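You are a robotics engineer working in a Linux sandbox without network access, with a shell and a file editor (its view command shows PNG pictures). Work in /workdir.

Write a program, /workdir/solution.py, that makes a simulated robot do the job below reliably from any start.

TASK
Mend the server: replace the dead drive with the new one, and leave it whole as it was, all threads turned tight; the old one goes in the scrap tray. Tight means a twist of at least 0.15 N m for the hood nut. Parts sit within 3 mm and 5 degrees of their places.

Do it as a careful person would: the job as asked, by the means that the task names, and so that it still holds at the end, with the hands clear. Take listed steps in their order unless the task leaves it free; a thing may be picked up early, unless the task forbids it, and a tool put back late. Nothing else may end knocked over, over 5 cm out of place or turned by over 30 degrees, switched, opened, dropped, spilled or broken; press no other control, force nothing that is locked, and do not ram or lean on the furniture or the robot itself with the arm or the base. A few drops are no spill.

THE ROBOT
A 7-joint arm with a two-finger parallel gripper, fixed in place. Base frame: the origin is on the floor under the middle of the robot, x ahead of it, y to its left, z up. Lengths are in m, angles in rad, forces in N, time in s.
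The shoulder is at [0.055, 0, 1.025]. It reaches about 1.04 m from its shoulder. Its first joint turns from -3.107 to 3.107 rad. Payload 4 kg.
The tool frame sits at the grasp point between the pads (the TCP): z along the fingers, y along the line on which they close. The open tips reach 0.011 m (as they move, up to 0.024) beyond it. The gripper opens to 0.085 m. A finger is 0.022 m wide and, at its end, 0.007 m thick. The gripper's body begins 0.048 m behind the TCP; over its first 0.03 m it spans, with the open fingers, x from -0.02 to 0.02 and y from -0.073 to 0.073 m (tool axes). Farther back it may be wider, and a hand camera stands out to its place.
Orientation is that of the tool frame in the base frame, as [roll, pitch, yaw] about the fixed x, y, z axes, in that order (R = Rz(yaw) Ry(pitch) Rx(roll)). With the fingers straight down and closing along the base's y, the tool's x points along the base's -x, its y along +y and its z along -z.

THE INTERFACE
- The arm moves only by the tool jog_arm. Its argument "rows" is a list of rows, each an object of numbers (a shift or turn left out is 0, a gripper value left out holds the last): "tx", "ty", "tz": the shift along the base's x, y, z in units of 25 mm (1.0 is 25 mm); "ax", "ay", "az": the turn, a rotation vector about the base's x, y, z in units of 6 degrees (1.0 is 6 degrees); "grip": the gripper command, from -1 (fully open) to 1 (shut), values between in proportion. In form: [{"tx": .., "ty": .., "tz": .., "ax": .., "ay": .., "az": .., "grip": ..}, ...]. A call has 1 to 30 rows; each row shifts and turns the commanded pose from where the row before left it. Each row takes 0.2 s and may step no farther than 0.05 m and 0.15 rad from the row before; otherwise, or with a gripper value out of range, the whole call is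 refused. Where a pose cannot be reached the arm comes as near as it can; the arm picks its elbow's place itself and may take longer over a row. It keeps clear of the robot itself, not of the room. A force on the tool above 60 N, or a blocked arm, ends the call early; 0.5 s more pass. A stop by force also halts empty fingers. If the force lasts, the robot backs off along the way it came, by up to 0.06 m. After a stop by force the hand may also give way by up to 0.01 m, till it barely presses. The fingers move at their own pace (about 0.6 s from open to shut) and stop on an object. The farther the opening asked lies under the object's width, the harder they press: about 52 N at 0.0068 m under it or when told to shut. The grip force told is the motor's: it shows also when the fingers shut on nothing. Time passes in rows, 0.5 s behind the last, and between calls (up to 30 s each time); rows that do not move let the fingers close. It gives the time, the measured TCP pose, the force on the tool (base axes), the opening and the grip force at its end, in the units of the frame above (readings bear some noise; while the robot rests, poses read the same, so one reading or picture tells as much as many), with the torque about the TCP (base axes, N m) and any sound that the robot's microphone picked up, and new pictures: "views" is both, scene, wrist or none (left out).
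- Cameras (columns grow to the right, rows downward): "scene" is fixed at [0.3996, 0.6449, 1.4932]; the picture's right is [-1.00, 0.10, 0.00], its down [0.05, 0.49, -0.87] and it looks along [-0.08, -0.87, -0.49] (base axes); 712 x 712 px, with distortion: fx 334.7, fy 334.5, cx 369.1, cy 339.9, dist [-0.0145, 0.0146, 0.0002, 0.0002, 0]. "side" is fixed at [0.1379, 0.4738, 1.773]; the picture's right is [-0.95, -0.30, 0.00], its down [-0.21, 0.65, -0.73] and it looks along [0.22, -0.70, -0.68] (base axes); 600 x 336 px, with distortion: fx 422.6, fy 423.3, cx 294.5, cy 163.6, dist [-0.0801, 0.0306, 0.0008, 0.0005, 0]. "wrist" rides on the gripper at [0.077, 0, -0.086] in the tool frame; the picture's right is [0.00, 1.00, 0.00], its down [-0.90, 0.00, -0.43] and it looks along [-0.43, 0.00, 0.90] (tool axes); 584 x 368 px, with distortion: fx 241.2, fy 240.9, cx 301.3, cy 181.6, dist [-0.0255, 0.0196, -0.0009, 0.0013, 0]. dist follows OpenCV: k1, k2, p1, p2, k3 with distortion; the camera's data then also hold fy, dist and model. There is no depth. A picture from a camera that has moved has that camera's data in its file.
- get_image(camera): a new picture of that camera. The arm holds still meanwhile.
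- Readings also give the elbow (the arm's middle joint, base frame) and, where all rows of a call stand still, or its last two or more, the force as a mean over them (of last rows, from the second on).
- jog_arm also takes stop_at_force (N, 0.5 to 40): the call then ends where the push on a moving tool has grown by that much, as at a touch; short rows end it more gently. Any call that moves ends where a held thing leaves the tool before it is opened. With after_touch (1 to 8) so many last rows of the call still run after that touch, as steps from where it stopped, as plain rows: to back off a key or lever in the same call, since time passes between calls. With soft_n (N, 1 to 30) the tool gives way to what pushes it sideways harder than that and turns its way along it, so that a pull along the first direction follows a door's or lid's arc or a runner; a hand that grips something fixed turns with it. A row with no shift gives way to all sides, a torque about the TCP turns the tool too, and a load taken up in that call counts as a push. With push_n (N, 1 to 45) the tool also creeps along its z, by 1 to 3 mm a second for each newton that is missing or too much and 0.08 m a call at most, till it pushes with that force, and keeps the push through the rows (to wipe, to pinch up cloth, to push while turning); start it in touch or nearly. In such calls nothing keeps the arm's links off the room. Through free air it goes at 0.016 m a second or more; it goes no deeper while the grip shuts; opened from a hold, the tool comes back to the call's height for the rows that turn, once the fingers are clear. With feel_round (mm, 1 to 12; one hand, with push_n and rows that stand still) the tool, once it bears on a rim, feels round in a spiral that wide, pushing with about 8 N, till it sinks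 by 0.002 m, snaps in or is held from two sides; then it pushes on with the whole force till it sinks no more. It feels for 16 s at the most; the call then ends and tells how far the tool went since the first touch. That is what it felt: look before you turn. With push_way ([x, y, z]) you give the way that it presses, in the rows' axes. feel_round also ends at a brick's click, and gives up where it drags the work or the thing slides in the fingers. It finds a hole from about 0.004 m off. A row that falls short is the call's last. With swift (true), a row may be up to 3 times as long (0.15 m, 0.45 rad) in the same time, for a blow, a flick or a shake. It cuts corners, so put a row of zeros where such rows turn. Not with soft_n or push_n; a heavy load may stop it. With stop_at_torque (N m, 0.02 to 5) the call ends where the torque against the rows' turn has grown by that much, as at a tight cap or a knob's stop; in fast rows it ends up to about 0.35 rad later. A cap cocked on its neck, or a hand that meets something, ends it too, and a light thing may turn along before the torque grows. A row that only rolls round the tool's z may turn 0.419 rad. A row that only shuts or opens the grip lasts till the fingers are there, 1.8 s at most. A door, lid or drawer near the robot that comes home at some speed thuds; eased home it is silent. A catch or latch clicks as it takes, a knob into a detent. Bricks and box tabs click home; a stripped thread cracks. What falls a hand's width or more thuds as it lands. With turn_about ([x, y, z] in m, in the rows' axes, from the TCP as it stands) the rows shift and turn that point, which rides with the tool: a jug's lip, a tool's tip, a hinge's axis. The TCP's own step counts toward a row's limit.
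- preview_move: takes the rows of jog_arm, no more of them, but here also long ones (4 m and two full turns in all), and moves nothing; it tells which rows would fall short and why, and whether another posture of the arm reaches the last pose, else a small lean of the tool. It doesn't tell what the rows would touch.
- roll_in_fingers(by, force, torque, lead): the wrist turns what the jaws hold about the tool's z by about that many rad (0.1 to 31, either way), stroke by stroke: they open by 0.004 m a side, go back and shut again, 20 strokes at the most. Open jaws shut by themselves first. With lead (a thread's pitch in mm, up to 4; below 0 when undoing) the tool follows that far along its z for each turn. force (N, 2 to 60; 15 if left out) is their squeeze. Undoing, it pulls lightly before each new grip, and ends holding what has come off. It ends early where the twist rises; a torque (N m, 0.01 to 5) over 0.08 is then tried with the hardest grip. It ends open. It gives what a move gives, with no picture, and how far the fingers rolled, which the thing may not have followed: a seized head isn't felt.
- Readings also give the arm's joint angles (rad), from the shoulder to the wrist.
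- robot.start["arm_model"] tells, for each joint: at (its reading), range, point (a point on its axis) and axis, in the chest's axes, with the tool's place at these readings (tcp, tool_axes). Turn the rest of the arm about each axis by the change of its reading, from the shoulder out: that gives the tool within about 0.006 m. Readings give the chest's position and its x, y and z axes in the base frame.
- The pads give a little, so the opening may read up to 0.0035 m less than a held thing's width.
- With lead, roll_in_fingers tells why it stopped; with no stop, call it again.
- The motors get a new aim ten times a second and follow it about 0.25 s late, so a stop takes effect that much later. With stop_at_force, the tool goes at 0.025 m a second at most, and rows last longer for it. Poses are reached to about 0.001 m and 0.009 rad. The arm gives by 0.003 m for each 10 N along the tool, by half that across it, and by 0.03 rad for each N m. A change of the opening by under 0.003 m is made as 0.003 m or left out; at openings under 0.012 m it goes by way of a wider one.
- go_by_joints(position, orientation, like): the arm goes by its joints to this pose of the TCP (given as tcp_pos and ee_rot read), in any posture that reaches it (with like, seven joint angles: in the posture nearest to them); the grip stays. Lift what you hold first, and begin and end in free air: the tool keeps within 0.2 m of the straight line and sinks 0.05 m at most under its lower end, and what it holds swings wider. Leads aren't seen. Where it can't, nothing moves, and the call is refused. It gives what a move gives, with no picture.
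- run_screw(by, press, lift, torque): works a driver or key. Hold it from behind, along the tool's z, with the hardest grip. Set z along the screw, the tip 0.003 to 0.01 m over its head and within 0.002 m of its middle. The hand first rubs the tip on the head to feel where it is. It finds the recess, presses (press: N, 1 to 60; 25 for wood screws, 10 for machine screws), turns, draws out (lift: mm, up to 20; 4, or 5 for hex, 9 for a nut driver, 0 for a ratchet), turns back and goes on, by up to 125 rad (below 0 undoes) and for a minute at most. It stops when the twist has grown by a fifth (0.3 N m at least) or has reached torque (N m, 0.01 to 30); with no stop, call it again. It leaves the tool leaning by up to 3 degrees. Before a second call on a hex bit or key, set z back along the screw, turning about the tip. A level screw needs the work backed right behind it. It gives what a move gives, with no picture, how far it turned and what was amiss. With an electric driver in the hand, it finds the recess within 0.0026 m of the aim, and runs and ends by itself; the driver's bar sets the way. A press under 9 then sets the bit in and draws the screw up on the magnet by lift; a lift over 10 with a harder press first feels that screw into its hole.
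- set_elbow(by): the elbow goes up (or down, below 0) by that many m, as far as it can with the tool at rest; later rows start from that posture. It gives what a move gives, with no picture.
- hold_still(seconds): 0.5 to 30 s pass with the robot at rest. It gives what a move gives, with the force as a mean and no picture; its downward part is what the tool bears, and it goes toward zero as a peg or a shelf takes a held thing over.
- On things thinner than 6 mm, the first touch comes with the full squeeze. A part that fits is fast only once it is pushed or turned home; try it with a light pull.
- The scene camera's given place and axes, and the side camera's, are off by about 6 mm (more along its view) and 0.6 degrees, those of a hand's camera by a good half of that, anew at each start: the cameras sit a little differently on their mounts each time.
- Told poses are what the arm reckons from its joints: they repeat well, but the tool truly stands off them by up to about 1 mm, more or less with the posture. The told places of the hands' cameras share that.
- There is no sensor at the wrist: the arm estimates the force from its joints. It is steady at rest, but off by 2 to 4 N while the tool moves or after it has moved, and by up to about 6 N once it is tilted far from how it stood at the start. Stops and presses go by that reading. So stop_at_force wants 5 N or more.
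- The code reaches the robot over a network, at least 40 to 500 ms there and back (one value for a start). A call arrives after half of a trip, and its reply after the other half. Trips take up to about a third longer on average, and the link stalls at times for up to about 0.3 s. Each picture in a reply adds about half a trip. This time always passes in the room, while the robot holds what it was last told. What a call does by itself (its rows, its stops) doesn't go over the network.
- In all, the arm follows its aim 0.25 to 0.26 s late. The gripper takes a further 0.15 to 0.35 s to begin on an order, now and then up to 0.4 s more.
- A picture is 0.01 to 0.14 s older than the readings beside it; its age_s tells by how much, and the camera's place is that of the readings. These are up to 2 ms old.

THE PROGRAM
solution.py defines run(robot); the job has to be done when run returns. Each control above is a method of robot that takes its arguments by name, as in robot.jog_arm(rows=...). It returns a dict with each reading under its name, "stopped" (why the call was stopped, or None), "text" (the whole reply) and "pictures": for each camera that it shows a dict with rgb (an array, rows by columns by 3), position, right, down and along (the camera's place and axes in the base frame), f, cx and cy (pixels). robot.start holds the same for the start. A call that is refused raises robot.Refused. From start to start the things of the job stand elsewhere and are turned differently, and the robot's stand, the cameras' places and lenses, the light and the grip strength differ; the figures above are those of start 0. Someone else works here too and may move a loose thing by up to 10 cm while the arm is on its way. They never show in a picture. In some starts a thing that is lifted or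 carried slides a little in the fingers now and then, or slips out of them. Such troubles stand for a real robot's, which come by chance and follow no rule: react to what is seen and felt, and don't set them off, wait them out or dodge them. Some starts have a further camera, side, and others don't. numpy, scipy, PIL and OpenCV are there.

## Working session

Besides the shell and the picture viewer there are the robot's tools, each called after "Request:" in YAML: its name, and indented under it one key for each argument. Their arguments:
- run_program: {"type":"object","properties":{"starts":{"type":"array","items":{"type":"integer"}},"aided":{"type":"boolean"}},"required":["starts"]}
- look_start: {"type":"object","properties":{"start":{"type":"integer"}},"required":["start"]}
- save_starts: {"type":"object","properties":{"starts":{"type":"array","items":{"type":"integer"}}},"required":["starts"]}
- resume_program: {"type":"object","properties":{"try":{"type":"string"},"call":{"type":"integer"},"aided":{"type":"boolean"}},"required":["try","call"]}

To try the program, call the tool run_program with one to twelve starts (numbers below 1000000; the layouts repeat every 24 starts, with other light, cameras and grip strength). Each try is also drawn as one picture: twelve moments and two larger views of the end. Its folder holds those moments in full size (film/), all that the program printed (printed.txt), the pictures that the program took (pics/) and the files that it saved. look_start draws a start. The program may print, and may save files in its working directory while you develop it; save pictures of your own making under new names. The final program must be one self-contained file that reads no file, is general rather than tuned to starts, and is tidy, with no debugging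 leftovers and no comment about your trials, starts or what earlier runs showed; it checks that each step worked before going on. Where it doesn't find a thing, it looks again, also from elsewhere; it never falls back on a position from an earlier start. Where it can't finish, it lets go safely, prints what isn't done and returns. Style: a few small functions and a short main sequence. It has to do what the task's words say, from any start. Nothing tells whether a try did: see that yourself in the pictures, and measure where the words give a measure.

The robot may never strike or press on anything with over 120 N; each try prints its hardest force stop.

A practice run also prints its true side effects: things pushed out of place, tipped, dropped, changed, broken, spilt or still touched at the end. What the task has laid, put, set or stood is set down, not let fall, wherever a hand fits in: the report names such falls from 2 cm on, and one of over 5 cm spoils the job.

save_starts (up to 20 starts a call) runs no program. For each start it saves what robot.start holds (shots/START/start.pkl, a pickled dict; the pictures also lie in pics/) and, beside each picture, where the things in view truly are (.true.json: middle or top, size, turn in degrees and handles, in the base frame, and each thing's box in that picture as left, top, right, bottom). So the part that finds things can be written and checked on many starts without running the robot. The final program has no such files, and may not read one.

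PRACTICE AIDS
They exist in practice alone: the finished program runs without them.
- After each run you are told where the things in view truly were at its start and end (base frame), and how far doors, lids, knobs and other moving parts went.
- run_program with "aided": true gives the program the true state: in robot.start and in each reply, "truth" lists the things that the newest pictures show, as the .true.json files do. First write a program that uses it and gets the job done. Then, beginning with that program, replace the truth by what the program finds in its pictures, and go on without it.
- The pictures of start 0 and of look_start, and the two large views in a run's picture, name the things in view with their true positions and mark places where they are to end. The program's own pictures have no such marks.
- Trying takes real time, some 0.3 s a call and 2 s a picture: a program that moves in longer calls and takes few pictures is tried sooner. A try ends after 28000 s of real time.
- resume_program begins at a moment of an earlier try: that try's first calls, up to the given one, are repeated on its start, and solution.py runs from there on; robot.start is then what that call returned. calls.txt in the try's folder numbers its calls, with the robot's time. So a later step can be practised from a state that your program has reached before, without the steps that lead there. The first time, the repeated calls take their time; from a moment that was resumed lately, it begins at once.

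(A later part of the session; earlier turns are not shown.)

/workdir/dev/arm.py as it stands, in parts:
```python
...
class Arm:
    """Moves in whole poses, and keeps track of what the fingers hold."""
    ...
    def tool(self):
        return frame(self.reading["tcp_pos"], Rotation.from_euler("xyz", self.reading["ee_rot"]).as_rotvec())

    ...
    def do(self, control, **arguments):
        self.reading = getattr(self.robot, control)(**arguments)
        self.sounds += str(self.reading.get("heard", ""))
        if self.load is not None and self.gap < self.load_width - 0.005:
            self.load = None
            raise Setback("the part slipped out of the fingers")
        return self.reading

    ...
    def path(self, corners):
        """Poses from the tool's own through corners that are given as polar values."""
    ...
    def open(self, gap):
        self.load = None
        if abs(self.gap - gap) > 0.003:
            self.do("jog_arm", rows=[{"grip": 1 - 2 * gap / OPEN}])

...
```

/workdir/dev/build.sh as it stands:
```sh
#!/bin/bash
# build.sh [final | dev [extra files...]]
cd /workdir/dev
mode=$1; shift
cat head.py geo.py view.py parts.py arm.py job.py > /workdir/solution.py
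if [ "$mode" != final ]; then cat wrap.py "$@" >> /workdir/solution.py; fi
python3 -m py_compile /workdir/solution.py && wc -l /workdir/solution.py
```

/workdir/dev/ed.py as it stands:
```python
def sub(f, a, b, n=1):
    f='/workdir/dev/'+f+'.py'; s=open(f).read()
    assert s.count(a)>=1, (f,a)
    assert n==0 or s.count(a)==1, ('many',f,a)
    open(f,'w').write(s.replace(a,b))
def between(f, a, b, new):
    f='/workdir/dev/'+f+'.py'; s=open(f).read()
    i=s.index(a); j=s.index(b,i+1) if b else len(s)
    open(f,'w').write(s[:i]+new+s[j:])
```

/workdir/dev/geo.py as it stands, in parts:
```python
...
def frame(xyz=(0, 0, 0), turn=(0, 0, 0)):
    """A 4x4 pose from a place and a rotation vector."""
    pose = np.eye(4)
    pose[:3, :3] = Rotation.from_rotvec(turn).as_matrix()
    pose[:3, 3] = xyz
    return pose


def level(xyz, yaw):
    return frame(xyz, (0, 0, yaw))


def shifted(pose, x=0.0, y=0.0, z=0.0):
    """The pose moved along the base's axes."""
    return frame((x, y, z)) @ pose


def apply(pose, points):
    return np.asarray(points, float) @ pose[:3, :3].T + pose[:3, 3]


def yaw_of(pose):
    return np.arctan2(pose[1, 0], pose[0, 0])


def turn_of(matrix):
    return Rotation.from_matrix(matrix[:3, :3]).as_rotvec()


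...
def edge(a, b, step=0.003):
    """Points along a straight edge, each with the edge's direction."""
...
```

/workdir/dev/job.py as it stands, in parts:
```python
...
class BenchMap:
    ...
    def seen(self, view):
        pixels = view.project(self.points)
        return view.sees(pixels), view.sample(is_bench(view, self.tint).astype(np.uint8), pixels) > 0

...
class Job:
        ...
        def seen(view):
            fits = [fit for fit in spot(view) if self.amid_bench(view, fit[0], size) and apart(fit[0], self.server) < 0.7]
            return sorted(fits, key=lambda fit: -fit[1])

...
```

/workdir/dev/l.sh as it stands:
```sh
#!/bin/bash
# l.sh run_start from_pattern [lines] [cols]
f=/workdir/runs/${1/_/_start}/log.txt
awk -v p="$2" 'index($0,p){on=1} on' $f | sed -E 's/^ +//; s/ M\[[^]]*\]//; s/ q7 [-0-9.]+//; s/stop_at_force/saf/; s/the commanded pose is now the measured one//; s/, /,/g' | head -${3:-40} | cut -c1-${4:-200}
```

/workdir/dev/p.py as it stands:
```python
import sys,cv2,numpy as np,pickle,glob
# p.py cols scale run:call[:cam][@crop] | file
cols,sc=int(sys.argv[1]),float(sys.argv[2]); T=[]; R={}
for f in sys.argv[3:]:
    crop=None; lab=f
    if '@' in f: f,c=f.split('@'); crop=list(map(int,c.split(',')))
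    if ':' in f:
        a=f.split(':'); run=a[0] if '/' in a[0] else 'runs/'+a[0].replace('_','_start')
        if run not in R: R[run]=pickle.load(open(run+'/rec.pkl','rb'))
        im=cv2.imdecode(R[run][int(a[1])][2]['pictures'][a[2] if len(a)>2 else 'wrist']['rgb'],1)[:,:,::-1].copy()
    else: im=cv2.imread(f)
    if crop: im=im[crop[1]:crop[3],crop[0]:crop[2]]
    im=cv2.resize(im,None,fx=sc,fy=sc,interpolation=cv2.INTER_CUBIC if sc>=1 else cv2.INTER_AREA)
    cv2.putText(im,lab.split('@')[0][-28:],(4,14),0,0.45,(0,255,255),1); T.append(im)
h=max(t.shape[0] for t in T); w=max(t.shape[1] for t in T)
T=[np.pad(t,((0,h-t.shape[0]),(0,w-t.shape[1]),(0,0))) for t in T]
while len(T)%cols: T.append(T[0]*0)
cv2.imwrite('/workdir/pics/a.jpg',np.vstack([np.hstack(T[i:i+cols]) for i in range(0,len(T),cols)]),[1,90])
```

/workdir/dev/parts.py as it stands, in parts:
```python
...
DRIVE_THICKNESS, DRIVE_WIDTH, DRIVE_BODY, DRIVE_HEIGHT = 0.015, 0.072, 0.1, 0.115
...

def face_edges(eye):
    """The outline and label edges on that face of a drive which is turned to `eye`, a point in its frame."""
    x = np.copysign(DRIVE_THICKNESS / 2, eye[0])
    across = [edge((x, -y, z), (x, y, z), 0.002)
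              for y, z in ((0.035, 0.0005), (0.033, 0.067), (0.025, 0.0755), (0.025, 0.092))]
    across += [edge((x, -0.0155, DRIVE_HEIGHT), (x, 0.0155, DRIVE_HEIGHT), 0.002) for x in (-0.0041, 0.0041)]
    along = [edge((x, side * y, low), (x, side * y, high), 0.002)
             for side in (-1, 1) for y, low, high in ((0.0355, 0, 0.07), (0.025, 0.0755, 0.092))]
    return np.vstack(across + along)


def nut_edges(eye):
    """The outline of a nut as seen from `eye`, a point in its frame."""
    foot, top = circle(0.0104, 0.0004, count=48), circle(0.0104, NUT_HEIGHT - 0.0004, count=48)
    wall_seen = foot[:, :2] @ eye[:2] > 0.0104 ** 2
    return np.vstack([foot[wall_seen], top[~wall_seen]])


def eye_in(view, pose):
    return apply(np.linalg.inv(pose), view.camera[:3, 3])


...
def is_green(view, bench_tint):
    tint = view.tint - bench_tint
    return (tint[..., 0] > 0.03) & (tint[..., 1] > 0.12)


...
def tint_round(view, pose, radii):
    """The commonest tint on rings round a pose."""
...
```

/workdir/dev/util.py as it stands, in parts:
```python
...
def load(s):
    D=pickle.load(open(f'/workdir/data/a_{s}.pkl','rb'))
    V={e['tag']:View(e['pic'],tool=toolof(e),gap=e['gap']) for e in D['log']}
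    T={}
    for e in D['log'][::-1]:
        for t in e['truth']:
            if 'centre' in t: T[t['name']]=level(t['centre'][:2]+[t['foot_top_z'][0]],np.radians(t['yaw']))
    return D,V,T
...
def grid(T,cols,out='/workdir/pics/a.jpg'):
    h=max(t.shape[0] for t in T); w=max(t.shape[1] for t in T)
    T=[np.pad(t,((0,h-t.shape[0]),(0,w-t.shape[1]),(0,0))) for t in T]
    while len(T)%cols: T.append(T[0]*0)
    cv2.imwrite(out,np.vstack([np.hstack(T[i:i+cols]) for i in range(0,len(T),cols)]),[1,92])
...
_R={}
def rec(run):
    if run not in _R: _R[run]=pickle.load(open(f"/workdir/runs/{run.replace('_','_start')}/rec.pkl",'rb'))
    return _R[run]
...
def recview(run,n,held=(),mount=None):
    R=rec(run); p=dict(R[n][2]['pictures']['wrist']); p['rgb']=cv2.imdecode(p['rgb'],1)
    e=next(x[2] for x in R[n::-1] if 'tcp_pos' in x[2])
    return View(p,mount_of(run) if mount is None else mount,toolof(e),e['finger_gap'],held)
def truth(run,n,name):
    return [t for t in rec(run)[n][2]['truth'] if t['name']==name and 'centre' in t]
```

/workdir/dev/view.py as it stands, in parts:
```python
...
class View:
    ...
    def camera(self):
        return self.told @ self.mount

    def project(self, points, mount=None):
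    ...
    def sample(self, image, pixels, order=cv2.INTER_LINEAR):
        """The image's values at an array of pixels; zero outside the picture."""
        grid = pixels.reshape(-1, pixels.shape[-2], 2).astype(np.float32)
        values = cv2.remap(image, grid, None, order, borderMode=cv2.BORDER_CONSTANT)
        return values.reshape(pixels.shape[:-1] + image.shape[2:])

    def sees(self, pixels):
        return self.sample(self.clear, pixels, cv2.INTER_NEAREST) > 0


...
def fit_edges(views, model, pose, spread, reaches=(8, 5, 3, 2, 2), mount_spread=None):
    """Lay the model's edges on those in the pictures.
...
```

View /workdir/pics/a.jpg

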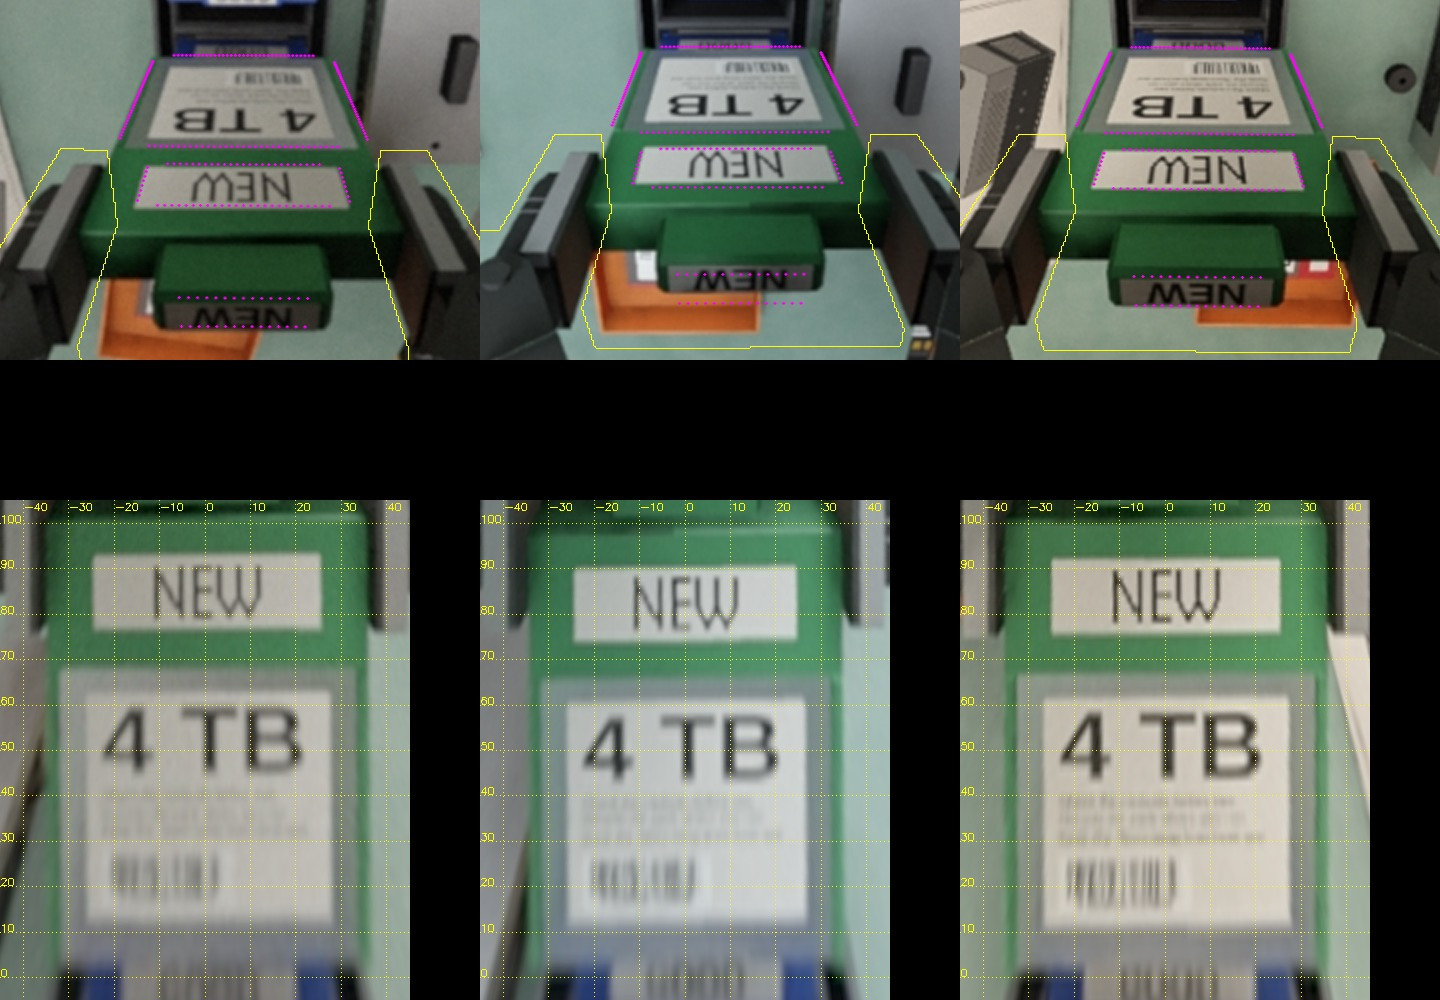

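```bash
cd /workdir; python3 - <<'E'
import sys; sys.path.insert(0,'/workdir/dev')
from ed import *
between('parts','def face_edges','def nut_edges','''def face_edges(eye):
    """The foot and the labels' edges on that face of a drive which is turned to `eye`, a point in its frame."""
    x = np.copysign(DRIVE_THICKNESS / 2, eye[0])
    labels = ((0.025, 0.0755, 0.092), (0.027, 0.011, 0.062))
    across = [(0.033, 0.001), (0.033, 0.067)] + [(y, z) for y, low, high in labels for z in (low, high)]
    return np.vstack([edge((x, -y, z), (x, y, z), 0.002) for y, z in across]
                     + [edge((x, side * y, low), (x, side * y, high), 0.002) for y, low, high in labels for side in (-1, 1)]
                     + [edge((x, -0.0155, DRIVE_HEIGHT), (x, 0.0155, DRIVE_HEIGHT), 0.002) for x in (-0.0041, 0.0041)])


''')
E
cat > dev/t11.py <<'E'
exec(open('/workdir/dev/util.py').read())
import time
DOWN=frame(turn=(np.pi,0,0)); rng=np.random.default_rng(0)
for run,n in (('017_3',361),('017_14',413),('013_9',334),('013_0',323)):
    v=recview(run,n)
    pose=v.tool@DOWN@frame((0,0,-0.093))
    model=face_edges(eye_in(v,pose)); load=np.linalg.inv(v.tool)@pose
    in_tool=np.hstack([apply(load,model[:,:3]),model[:,3:]@load[:3,:3].T])
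    t0=time.time()
    F=[fit_edges([v],in_tool,v.tool@frame((0,0,z),(0,tilt,0)),(0.004, 0.001, 0.004, 0.01, 0.08, 0.01),(5,3,2,2)) for z in (-0.003,0,0.003,0.006,0.009) for tilt in np.arange(-4,5)*0.04]
    print(run,time.time()-t0); seen=set()
    for m,sh in sorted(F,key=lambda f:-f[1]):
        d=np.linalg.inv(v.tool)@m; key=(round(turn_of(d)[1]/0.03),round(d[2,3]/0.003))
        if key in seen or len(seen)>2: continue
        seen.add(key); print('  ',np.round(d[:3,3]*1000,1),np.round(turn_of(d),3),round(sh,2),'foot',np.round(apply(d,(0,0,0.093))*1000,1))
E
python3 dev/t11.py
cat > dev/slides.py <<'E'
# list slides and slips in aided runs
import sys,pickle,glob,numpy as np
from scipy.spatial.transform import Rotation
for d in sorted(glob.glob(f'/workdir/runs/{sys.argv[1]}_start*')):
    R=pickle.load(open(d+'/rec.pkl','rb')); ref=None; out=[]
    for n,(name,k,r) in enumerate(R):
        if 'tcp_pos' not in r: continue
        if 'left the tool' in (r['stopped'] or ''): out.append(f"#{n} SLIP {ref and ref[0]} z={r['tcp_pos'][2]} dt={r['t']-ref[4] if ref else 0:.0f} {r.get('heard','')}"); ref=None; continue
        if r['grip_force']<10 or r['finger_gap']<0.008 or name=='roll_in_fingers': ref=None; continue
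        M=Rotation.from_euler('xyz',r['ee_rot']).as_matrix()
        C=[t for t in r.get('truth',[]) if 'centre' in t and t['name'] in ('hood nut','server hood','dead drive','new drive')]
        want={'hood nut':0.022,'server hood':0.014,'dead drive':0.072,'new drive':0.072}
        C=[t for t in C if abs(want[t['name']]-r['finger_gap'])<0.003 or (r['finger_gap']<0.018 and 'drive' in t['name'])]
        if not C: continue
        t=min(C,key=lambda t:np.linalg.norm(np.array(t['centre'])-r['tcp_pos']))
        rel=M.T@(np.array(t['centre'])-r['tcp_pos'])
        if np.linalg.norm(rel)>0.08: continue
        dt=t['tilt']-np.degrees(np.arccos(-M[2,2]))
        if ref is None or ref[0]!=t['name']: ref=[t['name'],rel,dt,n,r['t']]; continue
        if np.linalg.norm(rel-ref[1])>0.0024 or abs(dt-ref[2])>2.5:
            if not (t['name']=='dead drive' and t['tilt']>54): out.append(f"#{n} slide {t['name']} {np.round((rel-ref[1])*1000).astype(int).tolist()} tilt {dt-ref[2]:.0f} z={r['tcp_pos'][2]} dt={r['t']-ref[4]:.0f}")
            ref[1],ref[2]=rel,dt
    print(d.split('/')[-1], ' ; '.join(out[:8]))
E
python3 dev/slides.py 017; python3 dev/slides.py 013
```

```text
017_3 0.24208331108093262
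   [-0.1 -0.4 -1. ] [ 0.007 -0.002  0.001] 0.98 foot [-0.3 -1.1 92. ]
   [-4.9 -0.8  3.7] [0.002 0.087 0.001] 0.71 foot [ 3.2 -0.9 96.3]
   [-0.7 -0.4 -2.1] [-0.011  0.065 -0.005] 0.69 foot [ 5.4  0.6 90.7]
017_14 0.26331472396850586
   [-1.6  0.   3.9] [ 0.005 -0.007 -0.004] 0.99 foot [-2.2 -0.5 96.9]
   [-4.9 -0.6  8.1] [-0.007  0.058  0.003] 0.78 foot [  0.5   0.  100.9]
   [ 0.8 -0.3  2.4] [-0.    -0.07  -0.005] 0.72 foot [-5.8 -0.2 95.2]
013_9 0.23959589004516602
   [ 0.3 -0.2 -0.5] [ 0.002 -0.003 -0.   ] 0.98 foot [ 0.  -0.4 92.5]
   [-3.7 -0.2  4.1] [ 0.003  0.066 -0.   ] 0.76 foot [ 2.3 -0.4 96.9]
   [ 2.9 -0.4 -2. ] [-0.003 -0.069 -0.002] 0.64 foot [-3.6 -0.1 90.8]
013_0 0.23151564598083496
   [ 0.8  0.3 -0.2] [-0.005 -0.005  0.003] 0.98 foot [ 0.3  0.8 92.8]
   [-3.5  0.3  4.7] [-0.004  0.066  0.003] 0.73 foot [ 2.7  0.7 97.5]
   [-2.7  0.3  3.5] [-0.003  0.063  0.004] 0.71 foot [ 3.2  0.7 96.3]
017_start0 #276 slide dead drive [2, -1, 1] tilt 6 z=0.8045 dt=47
017_start12 #248 SLIP server hood z=0.9228 dt=3 
017_start14 #312 slide dead drive [-1, 1, 2] tilt 1 z=0.824 dt=40 ; #314 slide dead drive [3, 0, -1] tilt 6 z=0.8041 dt=45 ; #515 slide new drive [-2, -1, 1] tilt -2 z=0.8928 dt=126
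017_start17 #188 slide hood nut [0, 3, 0] tilt -0 z=0.7713 dt=27 ; #279 slide dead drive [2, -2, 2] tilt 1 z=0.8438 dt=39
017_start21 #245 slide server hood [-1, 0, 2] tilt 0 z=0.9741 dt=11 ; #301 slide dead drive [1, 0, 0] tilt 6 z=0.8051 dt=49 ; #394 slide new drive [0, 0, 7] tilt -0 z=0.9943 dt=27
017_start3 #314 slide dead drive [2, 0, 0] tilt 6 z=0.8055 dt=47 ; #435 slide new drive [0, 0, 5] tilt -0 z=0.9111 dt=104 ; #456 slide new drive [-2, 1, 0] tilt -3 z=0.8854 dt=126
017_start7 #311 SLIP dead drive z=1.0121 dt=24 thud
017_start9 #110 slide hood nut [0, 2, 0] tilt 0 z=0.778 dt=22 ; #273 slide dead drive [2, -2, 2] tilt -0 z=0.8241 dt=47
013_start0 #273 slide dead drive [2, -1, 1] tilt 5 z=0.8053 dt=50 ; #363 slide new drive [-1, 0, 1] tilt -3 z=0.8469 dt=87 ; #364 slide new drive [-2, 0, -15] tilt -1 z=0.8308 dt=93
013_start14 #146 slide hood nut [0, 3, 0] tilt -1 z=0.7816 dt=20
013_start17 #172 slide hood nut [-1, 2, 0] tilt 1 z=0.9261 dt=14 ; #271 slide dead drive [2, 0, 2] tilt -0 z=0.9898 dt=34 ; #276 slide dead drive [2, -1, 0] tilt 6 z=0.8048 dt=47
013_start21 
013_start7 
013_start9 #185 slide hood nut [-1, 2, 0] tilt 0 z=0.7689 dt=29 ; #278 slide dead drive [2, -2, 1] tilt 1 z=0.8429 dt=46 ; #343 slide new drive [2, 0, -14] tilt -0 z=0.8309 dt=53
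```

```bash
cd /workdir; tail -12 runs/017_start17/log.txt | cut -c1-200; echo; dev/l.sh 017_21 "> put_nut_on 0.064" 200 250 | grep -v "^#.*x1 " | dev/l.sh 017_21 "> put_nut_on 0.064" 200 250 | grep -v "^#.*x1 " | awk '/> check_load/{on=1} on' | sed 's/stopped in row/STOP/; s/: the force on.*//' | head -50
```

```text
         best (<0.0019,-0.4809,0.7443 y-7.7 t0.000>,0.7200)
    < find <0.0019,-0.4809,0.7443 y-7.7 t0.000>
    > take <0.0019,-0.4809,0.7443 y172.3 t0.000> [(84, 6)] <0.0000,0.0000,0.0930 y180.0 t0.000> 0.0600 [(8, 3)] 0.0720
      > line_up <0.0019,-0.4809,0.7443 y172.3 t0.000> [(84, 6)] <0.0000,0.0000,0.0930 y180.0 t0.000> 0.0600
        #305 t962 jog_arm x22  p[0.0018, -0.4804, 0.9244] F[-0.9, 0.6, 0.3] M[-0.2, -0.05, -0.13] gap 0.0853 gf 0.0 q7 1.417 
        #306 t964 jog_arm x6 stop_at_force=12 p[0.0022, -0.4812, 0.8972] F[-1.3, -1.5, -0.8] M[0.18, -0.23, -0.04] gap 0.0853 gf 0.0 q7 1.396 
        #307 get_image camera=wrist 
           fit (<0.0013,-0.4811,0.7443 y173.2 t0.000>,0.2941) 
        ! line_up a part is no longer where it was seen
      ! take a part is no longer where it was seen
    ! take_new_drive a part is no longer where it was seen
  ! fit_new_drive a part is no longer where it was seen

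> check_load [(48,6)]
#676 get_image camera=wrist 
best (<0.4840,-0.4953,0.9305 y-42.0 t0.073>,0.5556)
< check_load True
> seat <0.4845,-0.4961,0.8771 y-41.8 t0.000> 0.0120 0.0025
> lower <0.4845,-0.4961,0.8771 y-41.8 t0.000> 0.0120
#677 t1589 jog_arm x4  p[0.4851,-0.497,0.9162] F[-1.5,0.4,0.1] gap 0.0211 gf 34.0 
TRUTH hood nut2 [0.487,-0.498,0.898] y4.0 t4
TRUTH hood nut2 [0.487,-0.498,0.898] y4.0 t5
TRUTH hood nut2 [0.487,-0.498,0.898] y4.0 t4
TRUTH hood nut2 [0.487,-0.498,0.899] y4.0 t5
TRUTH hood nut2 [0.487,-0.498,0.898] y3.0 t5
#682 t1595 jog_arm x11 saf=6 p[0.4842,-0.4957,0.9073] F[-0.3,1.4,0.7] gap 0.0211 gf 34.1 STOP 9
TRUTH server hood [0.528,-0.448,0.856] y-132.0 t0; hood nut2 [0.486,-0.498,0.889] y3.0 t5
#683 t1597 jog_arm x6 saf=6 p[0.4842,-0.4958,0.9073] F[-0.6,0.8,0.4] gap 0.0211 gf 33.4 STOP 4
< lower 0.0025
TRUTH hood nut2 [0.486,-0.498,0.892] y3.0 t5
> lower <0.4854,-0.4969,0.8771 y-41.8 t0.000> 0.0065
TRUTH hood nut2 [0.488,-0.499,0.893] y4.0 t5
TRUTH hood nut2 [0.488,-0.498,0.893] y4.0 t5
TRUTH hood nut2 [0.487,-0.499,0.893] y3.0 t5
TRUTH hood nut2 [0.488,-0.499,0.893] y3.0 t5
TRUTH hood nut2 [0.487,-0.499,0.893] y4.0 t4
#690 t1604 jog_arm x8 saf=6 p[0.4852,-0.4973,0.9073] F[-0.2,-0.7,0.9] gap 0.0211 gf 33.6 STOP 6
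TRUTH hood nut2 [0.487,-0.499,0.889] y4.0 t4
#691 t1605 jog_arm x6 saf=6 p[0.4852,-0.4973,0.9073] F[0.2,-0.7,1.4] gap 0.0211 gf 33.6 STOP 4
< lower 0.0026
TRUTH hood nut2 [0.487,-0.499,0.893] y4.0 t4
> lower <0.4856,-0.4957,0.8771 y-41.8 t0.000> 0.0066
TRUTH hood nut2 [0.488,-0.497,0.892] y3.0 t5
TRUTH hood nut2 [0.488,-0.497,0.893] y3.0 t5
TRUTH hood nut2 [0.488,-0.499,0.893] y4.0 t5
TRUTH hood nut2 [0.488,-0.497,0.892] y4.0 t5
TRUTH hood nut2 [0.488,-0.497,0.893] y3.0 t5
#698 t1613 jog_arm x8 saf=6 p[0.4856,-0.4956,0.9073] F[-0.2,-0.5,2.6] gap 0.0211 gf 33.9 STOP 6
TRUTH hood nut2 [0.488,-0.497,0.889] y3.0 t4
#699 t1614 jog_arm x6 saf=6 p[0.4856,-0.4956,0.9073] F[0.0,-0.2,2.0] gap 0.0211 gf 33.9 STOP 4
< lower 0.0025
TRUTH hood nut2 [0.488,-0.498,0.893] y3.0 t4
> lower <0.4847,-0.4949,0.8771 y-41.8 t0.000> 0.0065
TRUTH hood nut2 [0.488,-0.497,0.893] y3.0 t4
TRUTH hood nut2 [0.487,-0.496,0.893] y3.0 t4
TRUTH hood nut2 [0.487,-0.497,0.893] y4.0 t4
TRUTH hood nut2 [0.487,-0.497,0.893] y3.0 t4
TRUTH hood nut2 [0.487,-0.496,0.893] y3.0 t5
#706 t1621 jog_arm x8 saf=6 p[0.4854,-0.4944,0.907] F[-1.1,1.9,0.8] gap 0.0211 gf 33.6 STOP 6
TRUTH hood nut2 [0.487,-0.496,0.889] y3.0 t4
#707 t1623 jog_arm x6 saf=6 p[0.4854,-0.4945,0.907] F[-0.7,1.3,0.7] gap 0.0211 gf 33.3 STOP 5
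TRUTH hood nut2 [0.488,-0.496,0.889] y3.0 t4
< lower 0.0022
```

```bash
cd /workdir; for r in 017_9 017_21; do grep -B1 -A1 "> nut_height\|> check_load \[(48" runs/${r/_/_start}/log.txt | grep -o "#[0-9]* get_image" | tr '\n' ' '; echo; done; grep "nut_height 0\|nut_height -0" runs/017_start9/log.txt | grep "<" | tr '\n' ' '; dev/l.sh 017_17 "> take_new_drive" 30 150 | grep "best\|get_image"; grep roll_in runs/017_start9/log.txt | tail -9 | cut -c1-420 | sed 's/roll_in_fingers//; s/lead=0.8 force=15 torque=0.25//'
```

```text
#76 get_image #140 get_image #420 get_image #467 get_image #509 get_image #523 get_image #568 get_image #630 get_image 
#110 get_image #171 get_image #484 get_image #534 get_image #603 get_image #617 get_image #676 get_image 
  < nut_height 0.0012   < nut_height 0.0007   < nut_height 0.0003   < nut_height 0.0013 #300 get_image camera=wrist 
#303 get_image camera=wrist 
best (<0.0019,-0.4809,0.7443 y-7.7 t0.000>,0.7200)
#307 get_image camera=wrist 
  #165 t643  by=-12.0 lead=-0.8 force=25 p[0.2099, -0.5369, 0.9103] F[1.1, 0.4, -1.6] M[-0.21, 0.15, -0.19] gap 0.022 gf 42.4 q7 2.967 fingers rolled: -2.094 | strokes: 2 | stopped: it has come off its thread and is still held
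  #475 t1191  by=12.0  p[0.3377, -0.5357, 0.9046] F[1.2, 1.1, 0.5] M[-0.18, 0.14, -0.03] gap 0.0323 gf 0.0 q7 -2.66 fingers rolled: 12.008 | strokes: 5
  #481 t1253  by=12.0  p[0.3374, -0.536, 0.8966] F[0.4, 0.6, -0.1] M[-0.14, 0.11, -0.05] gap 0.0319 gf 0.0 q7 -2.124 fingers rolled: 12.008 | strokes: 5
  #487 t1314  by=12.0  p[0.3375, -0.5359, 0.8965] F[1.0, 0.0, 0.1] M[0.01, 0.23, 0.04] gap 0.0319 gf 0.0 q7 -1.616 fingers rolled: 12.008 | strokes: 5
  #493 t1354  by=12.0  p[0.3377, -0.536, 0.8977] F[1.5, 0.9, 0.5] M[-0.04, 0.27, -0.08] gap 0.0323 gf 0.0 q7 -0.326 fingers rolled: 4.59 | strokes: 4 | stopped: the twist at the wrist rose to the torque asked for
  #600 t1532  by=12.0  p[0.2092, -0.5368, 0.9065] F[1.4, -0.1, -0.7] M[0.1, 0.24, -0.05] gap 0.0331 gf 0.1 q7 -2.34 fingers rolled: 12.008 | strokes: 5
  #602 t1590  by=12.0  p[0.2089, -0.5369, 0.8972] F[0.7, -0.8, -0.6] M[0.26, 0.03, 0.05] gap 0.0319 gf 0.0 q7 -1.84 fingers rolled: 12.008 | strokes: 5
  #608 t1652  by=12.0  p[0.2101, -0.5368, 0.896] F[1.4, -0.5, 0.1] M[0.24, 0.18, 0.04] gap 0.0319 gf 0.0 q7 -1.344 fingers rolled: 12.008 | strokes: 5
  #614 t1694  by=12.0  p[0.2098, -0.5371, 0.8974] F[-0.2, 0.3, -0.1] M[0.16, -0.01, -0.02] gap 0.0323 gf 0.1 q7 -0.337 fingers rolled: 4.922 | strokes: 5 | stopped: the twist at the wrist rose to the torque asked for
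```

```bash
cd /workdir; rm -f pics/a.jpg; c=@230,120,380,270; python3 dev/p.py 5 2 017_9:420$c 017_9:467$c 017_9:509$c 017_9:523$c 017_9:568$c 017_21:484$c 017_21:534$c 017_21:603$c 017_21:617$c 017_21:676$c 017_17:303$c 017_17:307$c 017_17:300@330,120,480,270
```

```text
(no output)
```

View /workdir/pics/a.jpg

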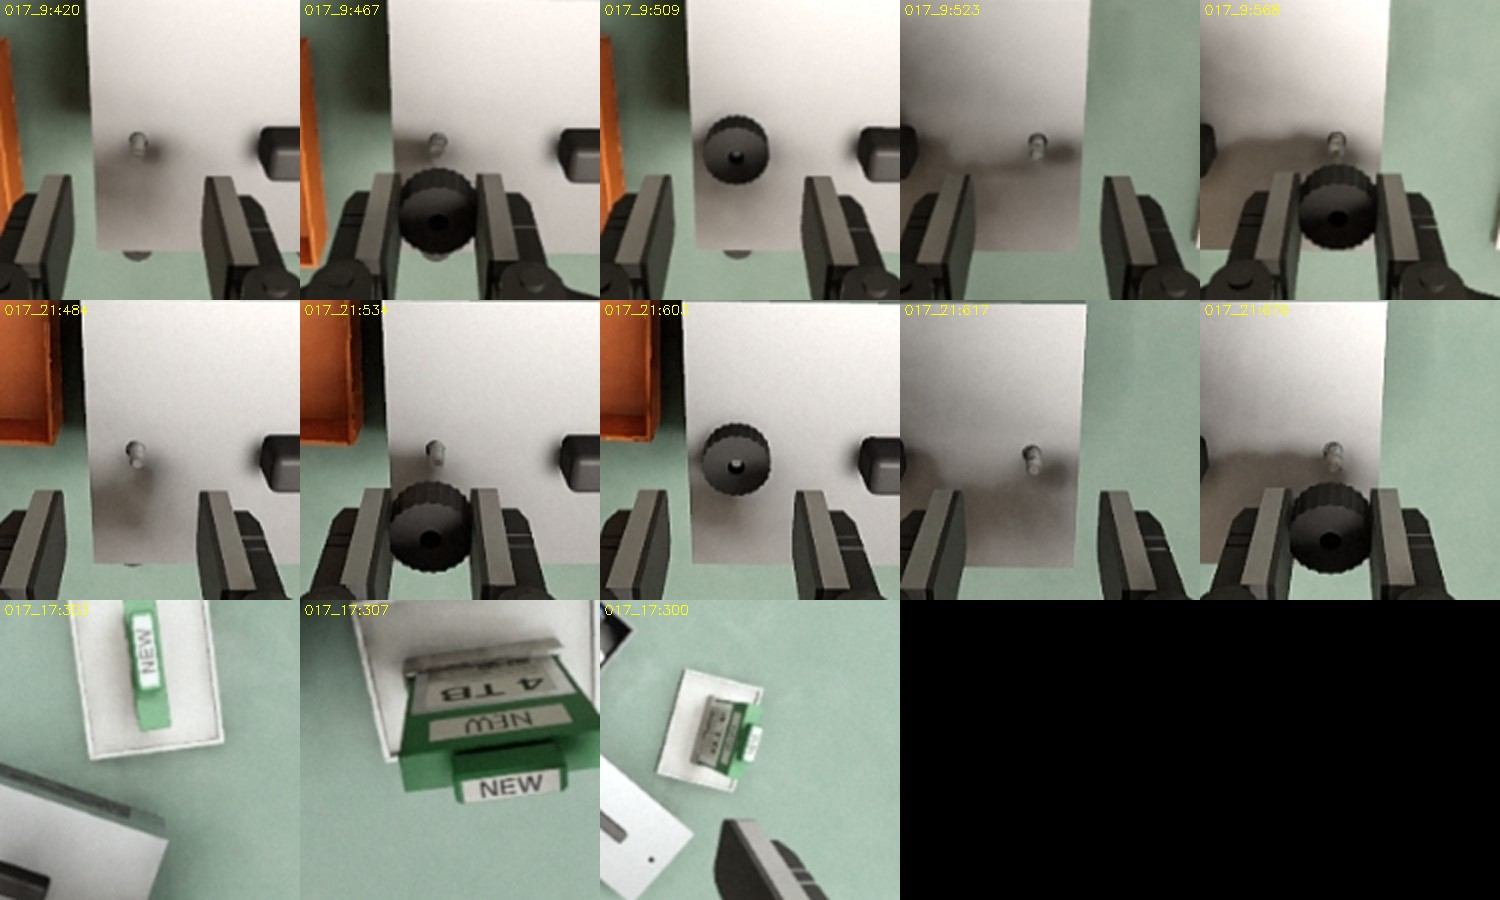

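```bash
cd /workdir; cat > dev/t13.py <<'E'
exec(open('/workdir/dev/util.py').read())
import glob
for d in sorted(glob.glob('/workdir/runs/01[037]_start*')):
    run=d.split('/')[-1].replace('_start','_'); R=rec(run); out=[]
    t0=next((t for x in R for t in x[2].get('truth',[]) if t['name']=='new drive'),None)
    if t0 is None: continue
    P=level(t0['centre'][:2]+[0.744],np.radians(t0['yaw'])); rows=[]
    for n,x in enumerate(R):
        if x[0]!='get_image': continue
        tt=truth(run,n,'new drive')
        if not tt or tt[0]['centre']!=t0['centre']: continue
        v=recview(run,n)
        pts=apply(P,[(0,y,0.1) for y in (-0.03,0.03)]); px=v.project(pts)
        if not v.sees(px).all() or np.linalg.norm(v.camera[:2,3]-P[:2,3])>0.25: continue
        bt=tint_round(v,shifted(P,z=-0.004),(0.09,0.12))
        for k in (v.sample(v.tint,px)-bt): rows.append([*k,*bt,n])
    rows=np.array(rows); _R.clear()
    if len(rows): print(run,len(rows),'min',np.round(rows[:,:2].min(0),2),'med',np.round(np.median(rows[:,:2],0),2),'bench',np.round(np.median(rows[:,2:4],0),2),'worst',np.round(rows[rows[:,:2].sum(1).argmin()],2))
E
python3 dev/t13.py
```

```text
Traceback (most recent call last):
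  File "/workdir/dev/t13.py", line 4, in <module>
    run=d.split('/')[-1].replace('_start','_'); R=rec(run); out=[]
                                                  ~~~^^^^^
  File "<string>", line 51, in rec
FileNotFoundError: [Errno 2] No such file or directory: '/workdir/runs/010_start1/rec.pkl'
```

```bash
cd /workdir; sed -i 's/01\[037\]/01[37]/' dev/t13.py; python3 dev/t13.py
```

```text
013_0 52 min [0.15 0.13] med [0.22 0.16] bench [0.13 0.07] worst [  0.15   0.13   0.13   0.07 294.  ]
013_14 4 min [0.27 0.19] med [0.29 0.2 ] bench [0.17 0.03] worst [ 0.27  0.19  0.17  0.03 41.  ]
013_17 42 min [0.12 0.11] med [0.17 0.14] bench [0.12 0.08] worst [  0.12   0.11   0.13   0.09 309.  ]
013_21 8 min [0.18 0.14] med [0.26 0.19] bench [0.11 0.1 ] worst [ 0.18  0.14  0.1   0.1  63.  ]
013_7 10 min [0.14 0.12] med [0.31 0.22] bench [0.11 0.1 ] worst [ 0.14  0.12  0.1   0.1  16.  ]
013_9 18 min [0.14 0.12] med [0.25 0.2 ] bench [0.1  0.12] worst [  0.14   0.12   0.1    0.12 308.  ]
017_0 52 min [0.15 0.13] med [0.21 0.16] bench [0.13 0.07] worst [  0.15   0.13   0.13   0.07 297.  ]
017_12 18 min [0.18 0.15] med [0.3  0.22] bench [0.14 0.07] worst [ 0.18  0.16  0.14  0.07 63.  ]
017_14 16 min [0.13 0.12] med [0.28 0.19] bench [0.17 0.03] worst [  0.13   0.12   0.17   0.04 347.  ]
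017_17 40 min [0.13 0.11] med [0.17 0.14] bench [0.12 0.08] worst [  0.13   0.11   0.12   0.08 303.  ]
017_21 22 min [0.14 0.12] med [0.22 0.17] bench [0.1 0.1] worst [  0.14   0.12   0.11   0.1  322.  ]
017_3 54 min [0.13 0.12] med [0.23 0.18] bench [0.12 0.08] worst [  0.13   0.12   0.13   0.09 335.  ]
017_7 26 min [0.17 0.15] med [0.3  0.22] bench [0.1 0.1] worst [ 0.17  0.15  0.1   0.1  63.  ]
017_9 20 min [0.14 0.12] med [0.25 0.2 ] bench [0.1  0.12] worst [  0.14   0.12   0.1    0.12 305.  ]
```

```bash
cd /workdir; cat > dev/t14.py <<'E'
exec(open('/workdir/dev/util.py').read())
T=[]
for run,n in (('017_17',303),('017_17',300),('017_14',347),('017_21',322),('017_3',335),('017_7',63)):
    v=recview(run,n); t=truth(run,n,'new drive')[0]; P=level(t['centre'][:2]+[0.74],0)
    bt=tint_round(v,P,(0.09,0.12)); d=v.tint-bt
    im=v.rgb[:,:,::-1].astype(np.uint8).copy()
    im[(d[...,0]>0.06)&(d[...,1]>0.075)]=(255,0,255); im[is_green(v,bt)]=(0,0,255)
    T.append(im); _R.clear()
grid(T,3)
E
rm -f pics/a.jpg; python3 dev/t14.py
```

```text
(no output)
```

View /workdir/pics/a.jpg

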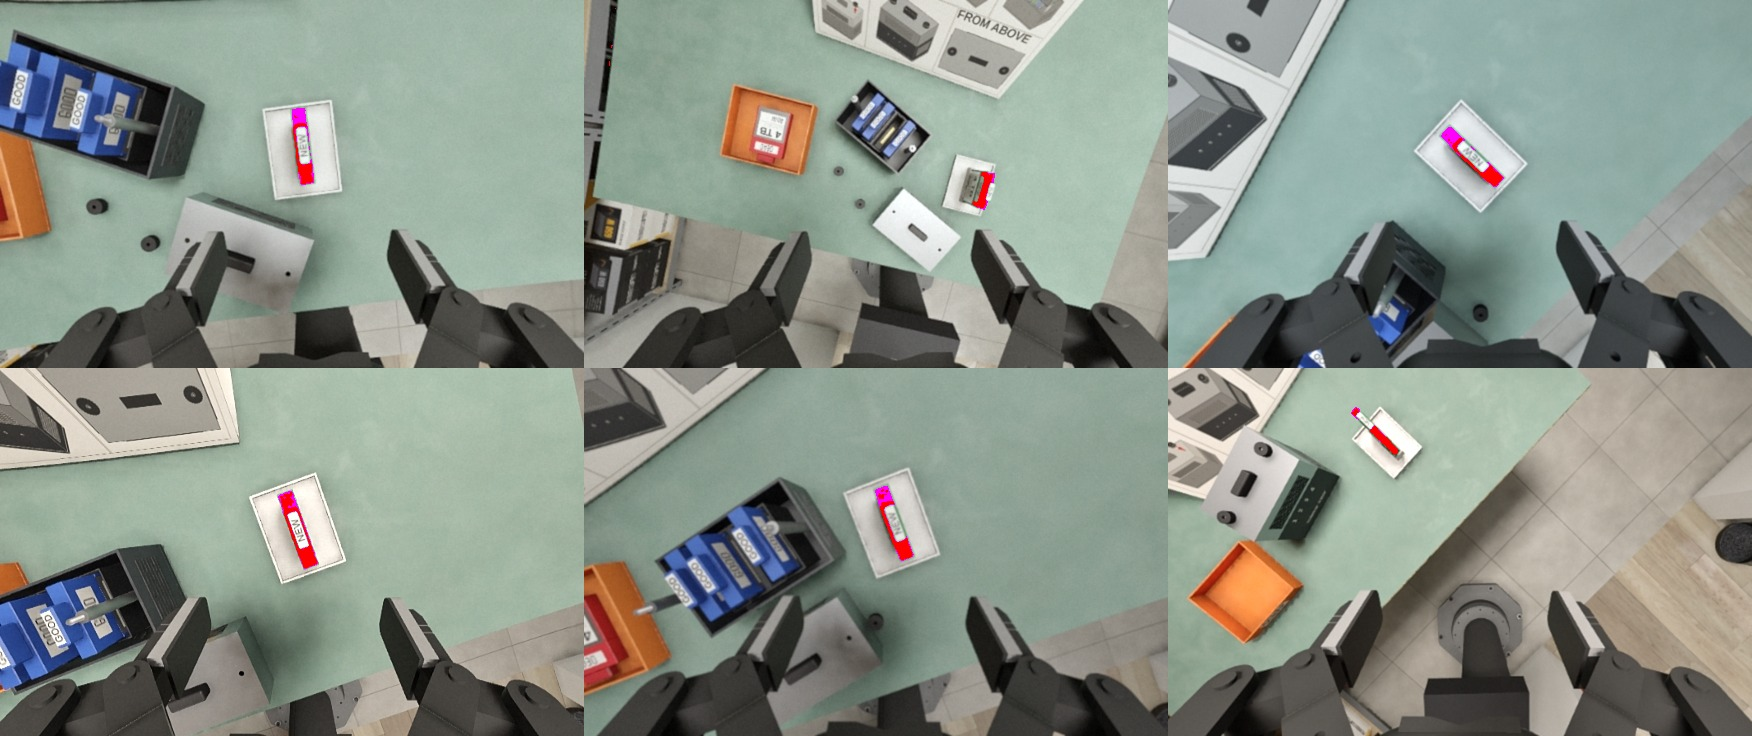

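```bash
cd /workdir; cat > dev/e12.py <<'E'

def MAIN(robot):
    arm = Arm(robot); arm.do("hold_still", seconds=0.5)
    print(robot.start["arm_model"]["range"])
    def show(tag):
        r = arm.reading
        t = min((x for x in r["truth"] if x["name"] == "hood nut"), key=lambda x: np.linalg.norm(np.array(x["centre"]) - r["tcp_pos"]))
        print(tag, "Mz", r["wrist_torque"][2], "hand %.1f" % np.degrees(yaw_of(arm.tool)), "nut", t["yaw"], r.get("heard", ""), end=" | ")
    show("open")
    arm.do("jog_arm", rows=[{"grip": 1.0}]); arm.do("hold_still", seconds=0.5); show("shut")
    for step in [0.1] * 10 + [0.4] * 14:
        arm.do("jog_arm", rows=[{"az": -step}, {}, {}]); show("")
    arm.open(0.036); show("open")
REPLAY = ("/workdir/runs/017_start9", 0)
E
dev/build.sh dev e12.py
```

```text
1297 /workdir/solution.py
```

Request:
resume_program:
  try: "017_start9"
  call: 493
  aided: true

```text
start 9: the program ran to its end; ended at 1391 s after 28 calls; force stops 0; side effects: none; picture: runs/018_start9/film.png
truly, at the start (base frame, m): server case middle [0.273, -0.537, 0.811], turned -180.0 degrees; server hood middle [0.273, -0.537, 0.856], turned -180.0 degrees; new drive middle [0.05, -0.45, 0.801], turned 180.0 degrees; hood nut middle [0.337, -0.537, 0.878], turned -180.0 degrees; hood nut middle [0.209, -0.537, 0.878], turned -180.0 degrees; scrap tray top [0.5, -0.46, 0.744], turned 180.0 degrees; scrap tray middle [0.5, -0.46, 0.757], turned 180.0 degrees
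truly, at the end (base frame, m): server case middle [0.273, -0.537, 0.811], turned -180.0 degrees; server hood middle [0.273, -0.537, 0.856], turned -180.0 degrees; new drive middle [0.261, -0.537, 0.81], turned -180.0 degrees; hood nut middle [0.336, -0.386, 0.746], turned 126.0 degrees; hood nut middle [0.337, -0.537, 0.878], turned -54.0 degrees; dead drive middle [0.501, -0.45, 0.751], turned -93.0 degrees; scrap tray top [0.5, -0.46, 0.744], turned -180.0 degrees; server leaflet middle [0.308, -0.731, 0.873], turned 173.0 degrees; scrap tray middle [0.5, -0.46, 0.757], turned -180.0 degrees; spare drive tray middle [0.05, -0.45, 0.752], turned -180.0 degrees; test frame middle [0.26, -0.5, 0.554], turned -180.0 degrees
[[-3.05433, 3.05433], [-2.19911, 2.19911], [-3.05433, 3.05433], [0.03491, 2.53073], [-3.05433, 3.05433], [-2.04204, 2.04204], [-3.05433, 3.05433]]
open Mz -0.07 hand -89.1 nut -45.0  | shut Mz 0.02 hand -89.1 nut -45.0  |  Mz 0.0 hand -89.4 nut -45.0  |  Mz 0.14 hand -89.8 nut -45.0  |  Mz 0.05 hand -90.6 nut -45.0  |  Mz 0.13 hand -90.9 nut -45.0  |  Mz 0.08 hand -91.7 nut -46.0  |  Mz 0.11 hand -92.5 nut -46.0  |  Mz -0.07 hand -92.8 nut -46.0  |  Mz 0.03 hand -93.6 nut -46.0  |  Mz -0.03 hand -93.9 nut -46.0  |  Mz 0.12 hand -94.6 nut -47.0  |  Mz 0.13 hand -97.0 nut -48.0  |  Mz 0.31 hand -99.3 nut -50.0  |  Mz 0.39 hand -101.7 nut -52.0  |  Mz 0.21 hand -104.1 nut -52.0  |  Mz 0.09 hand -106.4 nut -52.0  |  Mz 0.09 hand -108.9 nut -53.0  |  Mz 0.08 hand -111.3 nut -53.0  |  Mz -0.04 hand -113.9 nut -53.0  |  Mz -0.03 hand -116.4 nut -53.0  |  Mz 0.09 hand -118.8 nut -53.0  |  Mz -0.01 hand -121.2 nut -54.0  |  Mz 0.09 hand -123.7 nut -54.0  |  Mz -0.01 hand -125.9 nut -54.0  |  Mz 0.09 hand -128.3 nut -54.0  | open Mz -0.09 hand -128.4 nut -54.0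  |
```

```bash
cd /workdir; cat > dev/e12.py <<'E'

def MAIN(robot):
    arm = Arm(robot); arm.do("hold_still", seconds=0.5)
    for torque in (0.03, 0.03, 0.1, 0.15, 0.2, 0.25, 0.25, 0.3, 0.35, 0.45, 0.6, 1.0):
        r = arm.do("roll_in_fingers", by=12.0, lead=0.8, force=15, torque=torque)
        t = min((x for x in r["truth"] if x["name"] == "hood nut"), key=lambda x: np.linalg.norm(np.array(x["centre"]) - r["tcp_pos"]))
        print(torque, "nut", t["yaw"], "z", r["tcp_pos"][2], r["fingers rolled"], r["strokes"], r["stopped"], r.get("heard", ""), [l for l in r["text"].split("\n") if "twist" in l and not l.startswith("stopped")])
REPLAY = ("/workdir/runs/017_start9", 0)
E
dev/build.sh dev e12.py; grep roll_in runs/017_start21/log.txt | cut -c1-12,170-330 | tail -12 | head -6
```

```text
1291 /workdir/solution.py
  #196 t699 538 | strokes: 2 | stopped: it has come off its thread and is still held
  #570 t1317s rolled: 12.008 | strokes: 5
  #576 t1378led: 12.008 | strokes: 5
  #582 t1449rolled: 11.624 | strokes: 6
  #588 t1482rolled: 4.381 | strokes: 4 | stopped: the twist at the wrist rose to the torque asked for
  #708 t1645led: 3.316 | strokes: 2 | stopped: the grip shut on nothing
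```

Request:
resume_program:
  try: "017_start9"
  call: 492
  aided: true

```text
start 9: the program ran to its end; ended at 1637 s after 13 calls; force stops 0; side effects: none; picture: runs/019_start9/film.png
truly, at the start (base frame, m): server case middle [0.273, -0.537, 0.811], turned -180.0 degrees; server hood middle [0.273, -0.537, 0.856], turned -180.0 degrees; new drive middle [0.05, -0.45, 0.801], turned 180.0 degrees; hood nut middle [0.337, -0.537, 0.878], turned -180.0 degrees; hood nut middle [0.209, -0.537, 0.878], turned -180.0 degrees; scrap tray top [0.5, -0.46, 0.744], turned 180.0 degrees; scrap tray middle [0.5, -0.46, 0.757], turned 180.0 degrees
truly, at the end (base frame, m): server case middle [0.273, -0.537, 0.811], turned -180.0 degrees; server hood middle [0.273, -0.537, 0.856], turned -180.0 degrees; new drive middle [0.261, -0.537, 0.81], turned -180.0 degrees; hood nut middle [0.336, -0.386, 0.746], turned 126.0 degrees; hood nut middle [0.337, -0.537, 0.878], turned -75.0 degrees; dead drive middle [0.501, -0.45, 0.751], turned -93.0 degrees; scrap tray top [0.5, -0.46, 0.744], turned -180.0 degrees; server leaflet middle [0.308, -0.731, 0.873], turned 173.0 degrees; scrap tray middle [0.5, -0.46, 0.757], turned -180.0 degrees; spare drive tray middle [0.05, -0.45, 0.752], turned -180.0 degrees; test frame middle [0.26, -0.5, 0.554], turned -180.0 degrees
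0.03 nut -4.0 z 0.8976 3.718 3 the twist at the wrist rose to the torque asked for  []
0.03 nut -7.0 z 0.898 0.017 2 the twist at the wrist rose to the torque asked for  []
0.1 nut -16.0 z 0.8981 0.035 2 the twist at the wrist rose to the torque asked for  []
0.15 nut -27.0 z 0.8982 0.035 2 the twist at the wrist rose to the torque asked for  []
0.2 nut -29.0 z 0.8982 0.035 2 the twist at the wrist rose to the torque asked for  []
0.25 nut -33.0 z 0.8982 0.035 2 the twist at the wrist rose to the torque asked for  []
0.25 nut -39.0 z 0.8983 0.017 2 the twist at the wrist rose to the torque asked for  []
0.3 nut -45.0 z 0.8984 0.017 2 the twist at the wrist rose to the torque asked for  []
0.35 nut -50.0 z 0.8985 0.035 2 the twist at the wrist rose to the torque asked for  []
0.45 nut -62.0 z 0.8974 9.948 7 None  []
0.6 nut -70.0 z 0.8975 8.988 5 None  []
1.0 nut -75.0 z 0.8973 12.008 5 None  []
```

```bash
cd /workdir; git status 2>/dev/null | head -2; cp -r dev dev_v1; sed -n '/^class Arm/,$p' dev/arm.py | sed -n '1,30p'; ls runs | tail -5; du -sh runs; df -h /workdir | tail -1
```

```text
class Arm:
    """Moves in whole poses, and keeps track of what the fingers hold."""

    def __init__(self, robot):
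        self.robot, self.reading = robot, robot.start
        model = robot.start["arm_model"]
        joints = np.array(model["point"])
        self.shoulder = np.array([*joints[0, :2], joints[1, 2]]) + robot.start["chest position"]
        self.span = np.linalg.norm(np.diff(joints[[1, 3, 5]], axis=0), axis=1).sum() - 0.014
        self.wrist = np.linalg.norm(model["tcp"] - joints[5])
        self.eye = apply(np.linalg.inv(self.tool), robot.start["pictures"]["wrist"]["position"])
        self.mount, self.sounds = np.eye(4), ""
        self.load = self.load_shape = self.load_width = None

    @property
    def tool(self):
        return frame(self.reading["tcp_pos"], Rotation.from_euler("xyz", self.reading["ee_rot"]).as_rotvec())

    @property
    def gap(self):
        return self.reading["finger_gap"]

    def do(self, control, **arguments):
        self.reading = getattr(self.robot, control)(**arguments)
        self.sounds += str(self.reading.get("heard", ""))
        if self.load is not None and self.gap < self.load_width - 0.005:
            self.load = None
            raise Setback("the part slipped out of the fingers")
        return self.reading

017_start3
017_start7
017_start9
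018_start9
019_start9
812M	runs
/dev/vda        252G  2.4G   79G   3% /
```

```bash
cd /workdir; rm -f pics/a.jpg; python3 dev/p.py 2 1.3 shots/9/pics/000_side.png@150,60,500,336 017_9:$(grep -A40 "> put_hood_on" runs/017_start9/log.txt | grep -o "#[0-9]* get_image" | tr -dc '0-9\n' | sed -n 3p) 017_9:$(grep -A1 "> check_load \[(172" runs/017_start9/log.txt | grep -o "#[0-9]*" | tr -d '#' | head -1) 017_7:$(grep -o "#[0-9]* get_image" runs/017_start7/log.txt | tr -dc '0-9\n' | sed -n 4p)
```

```text
(no output)
```

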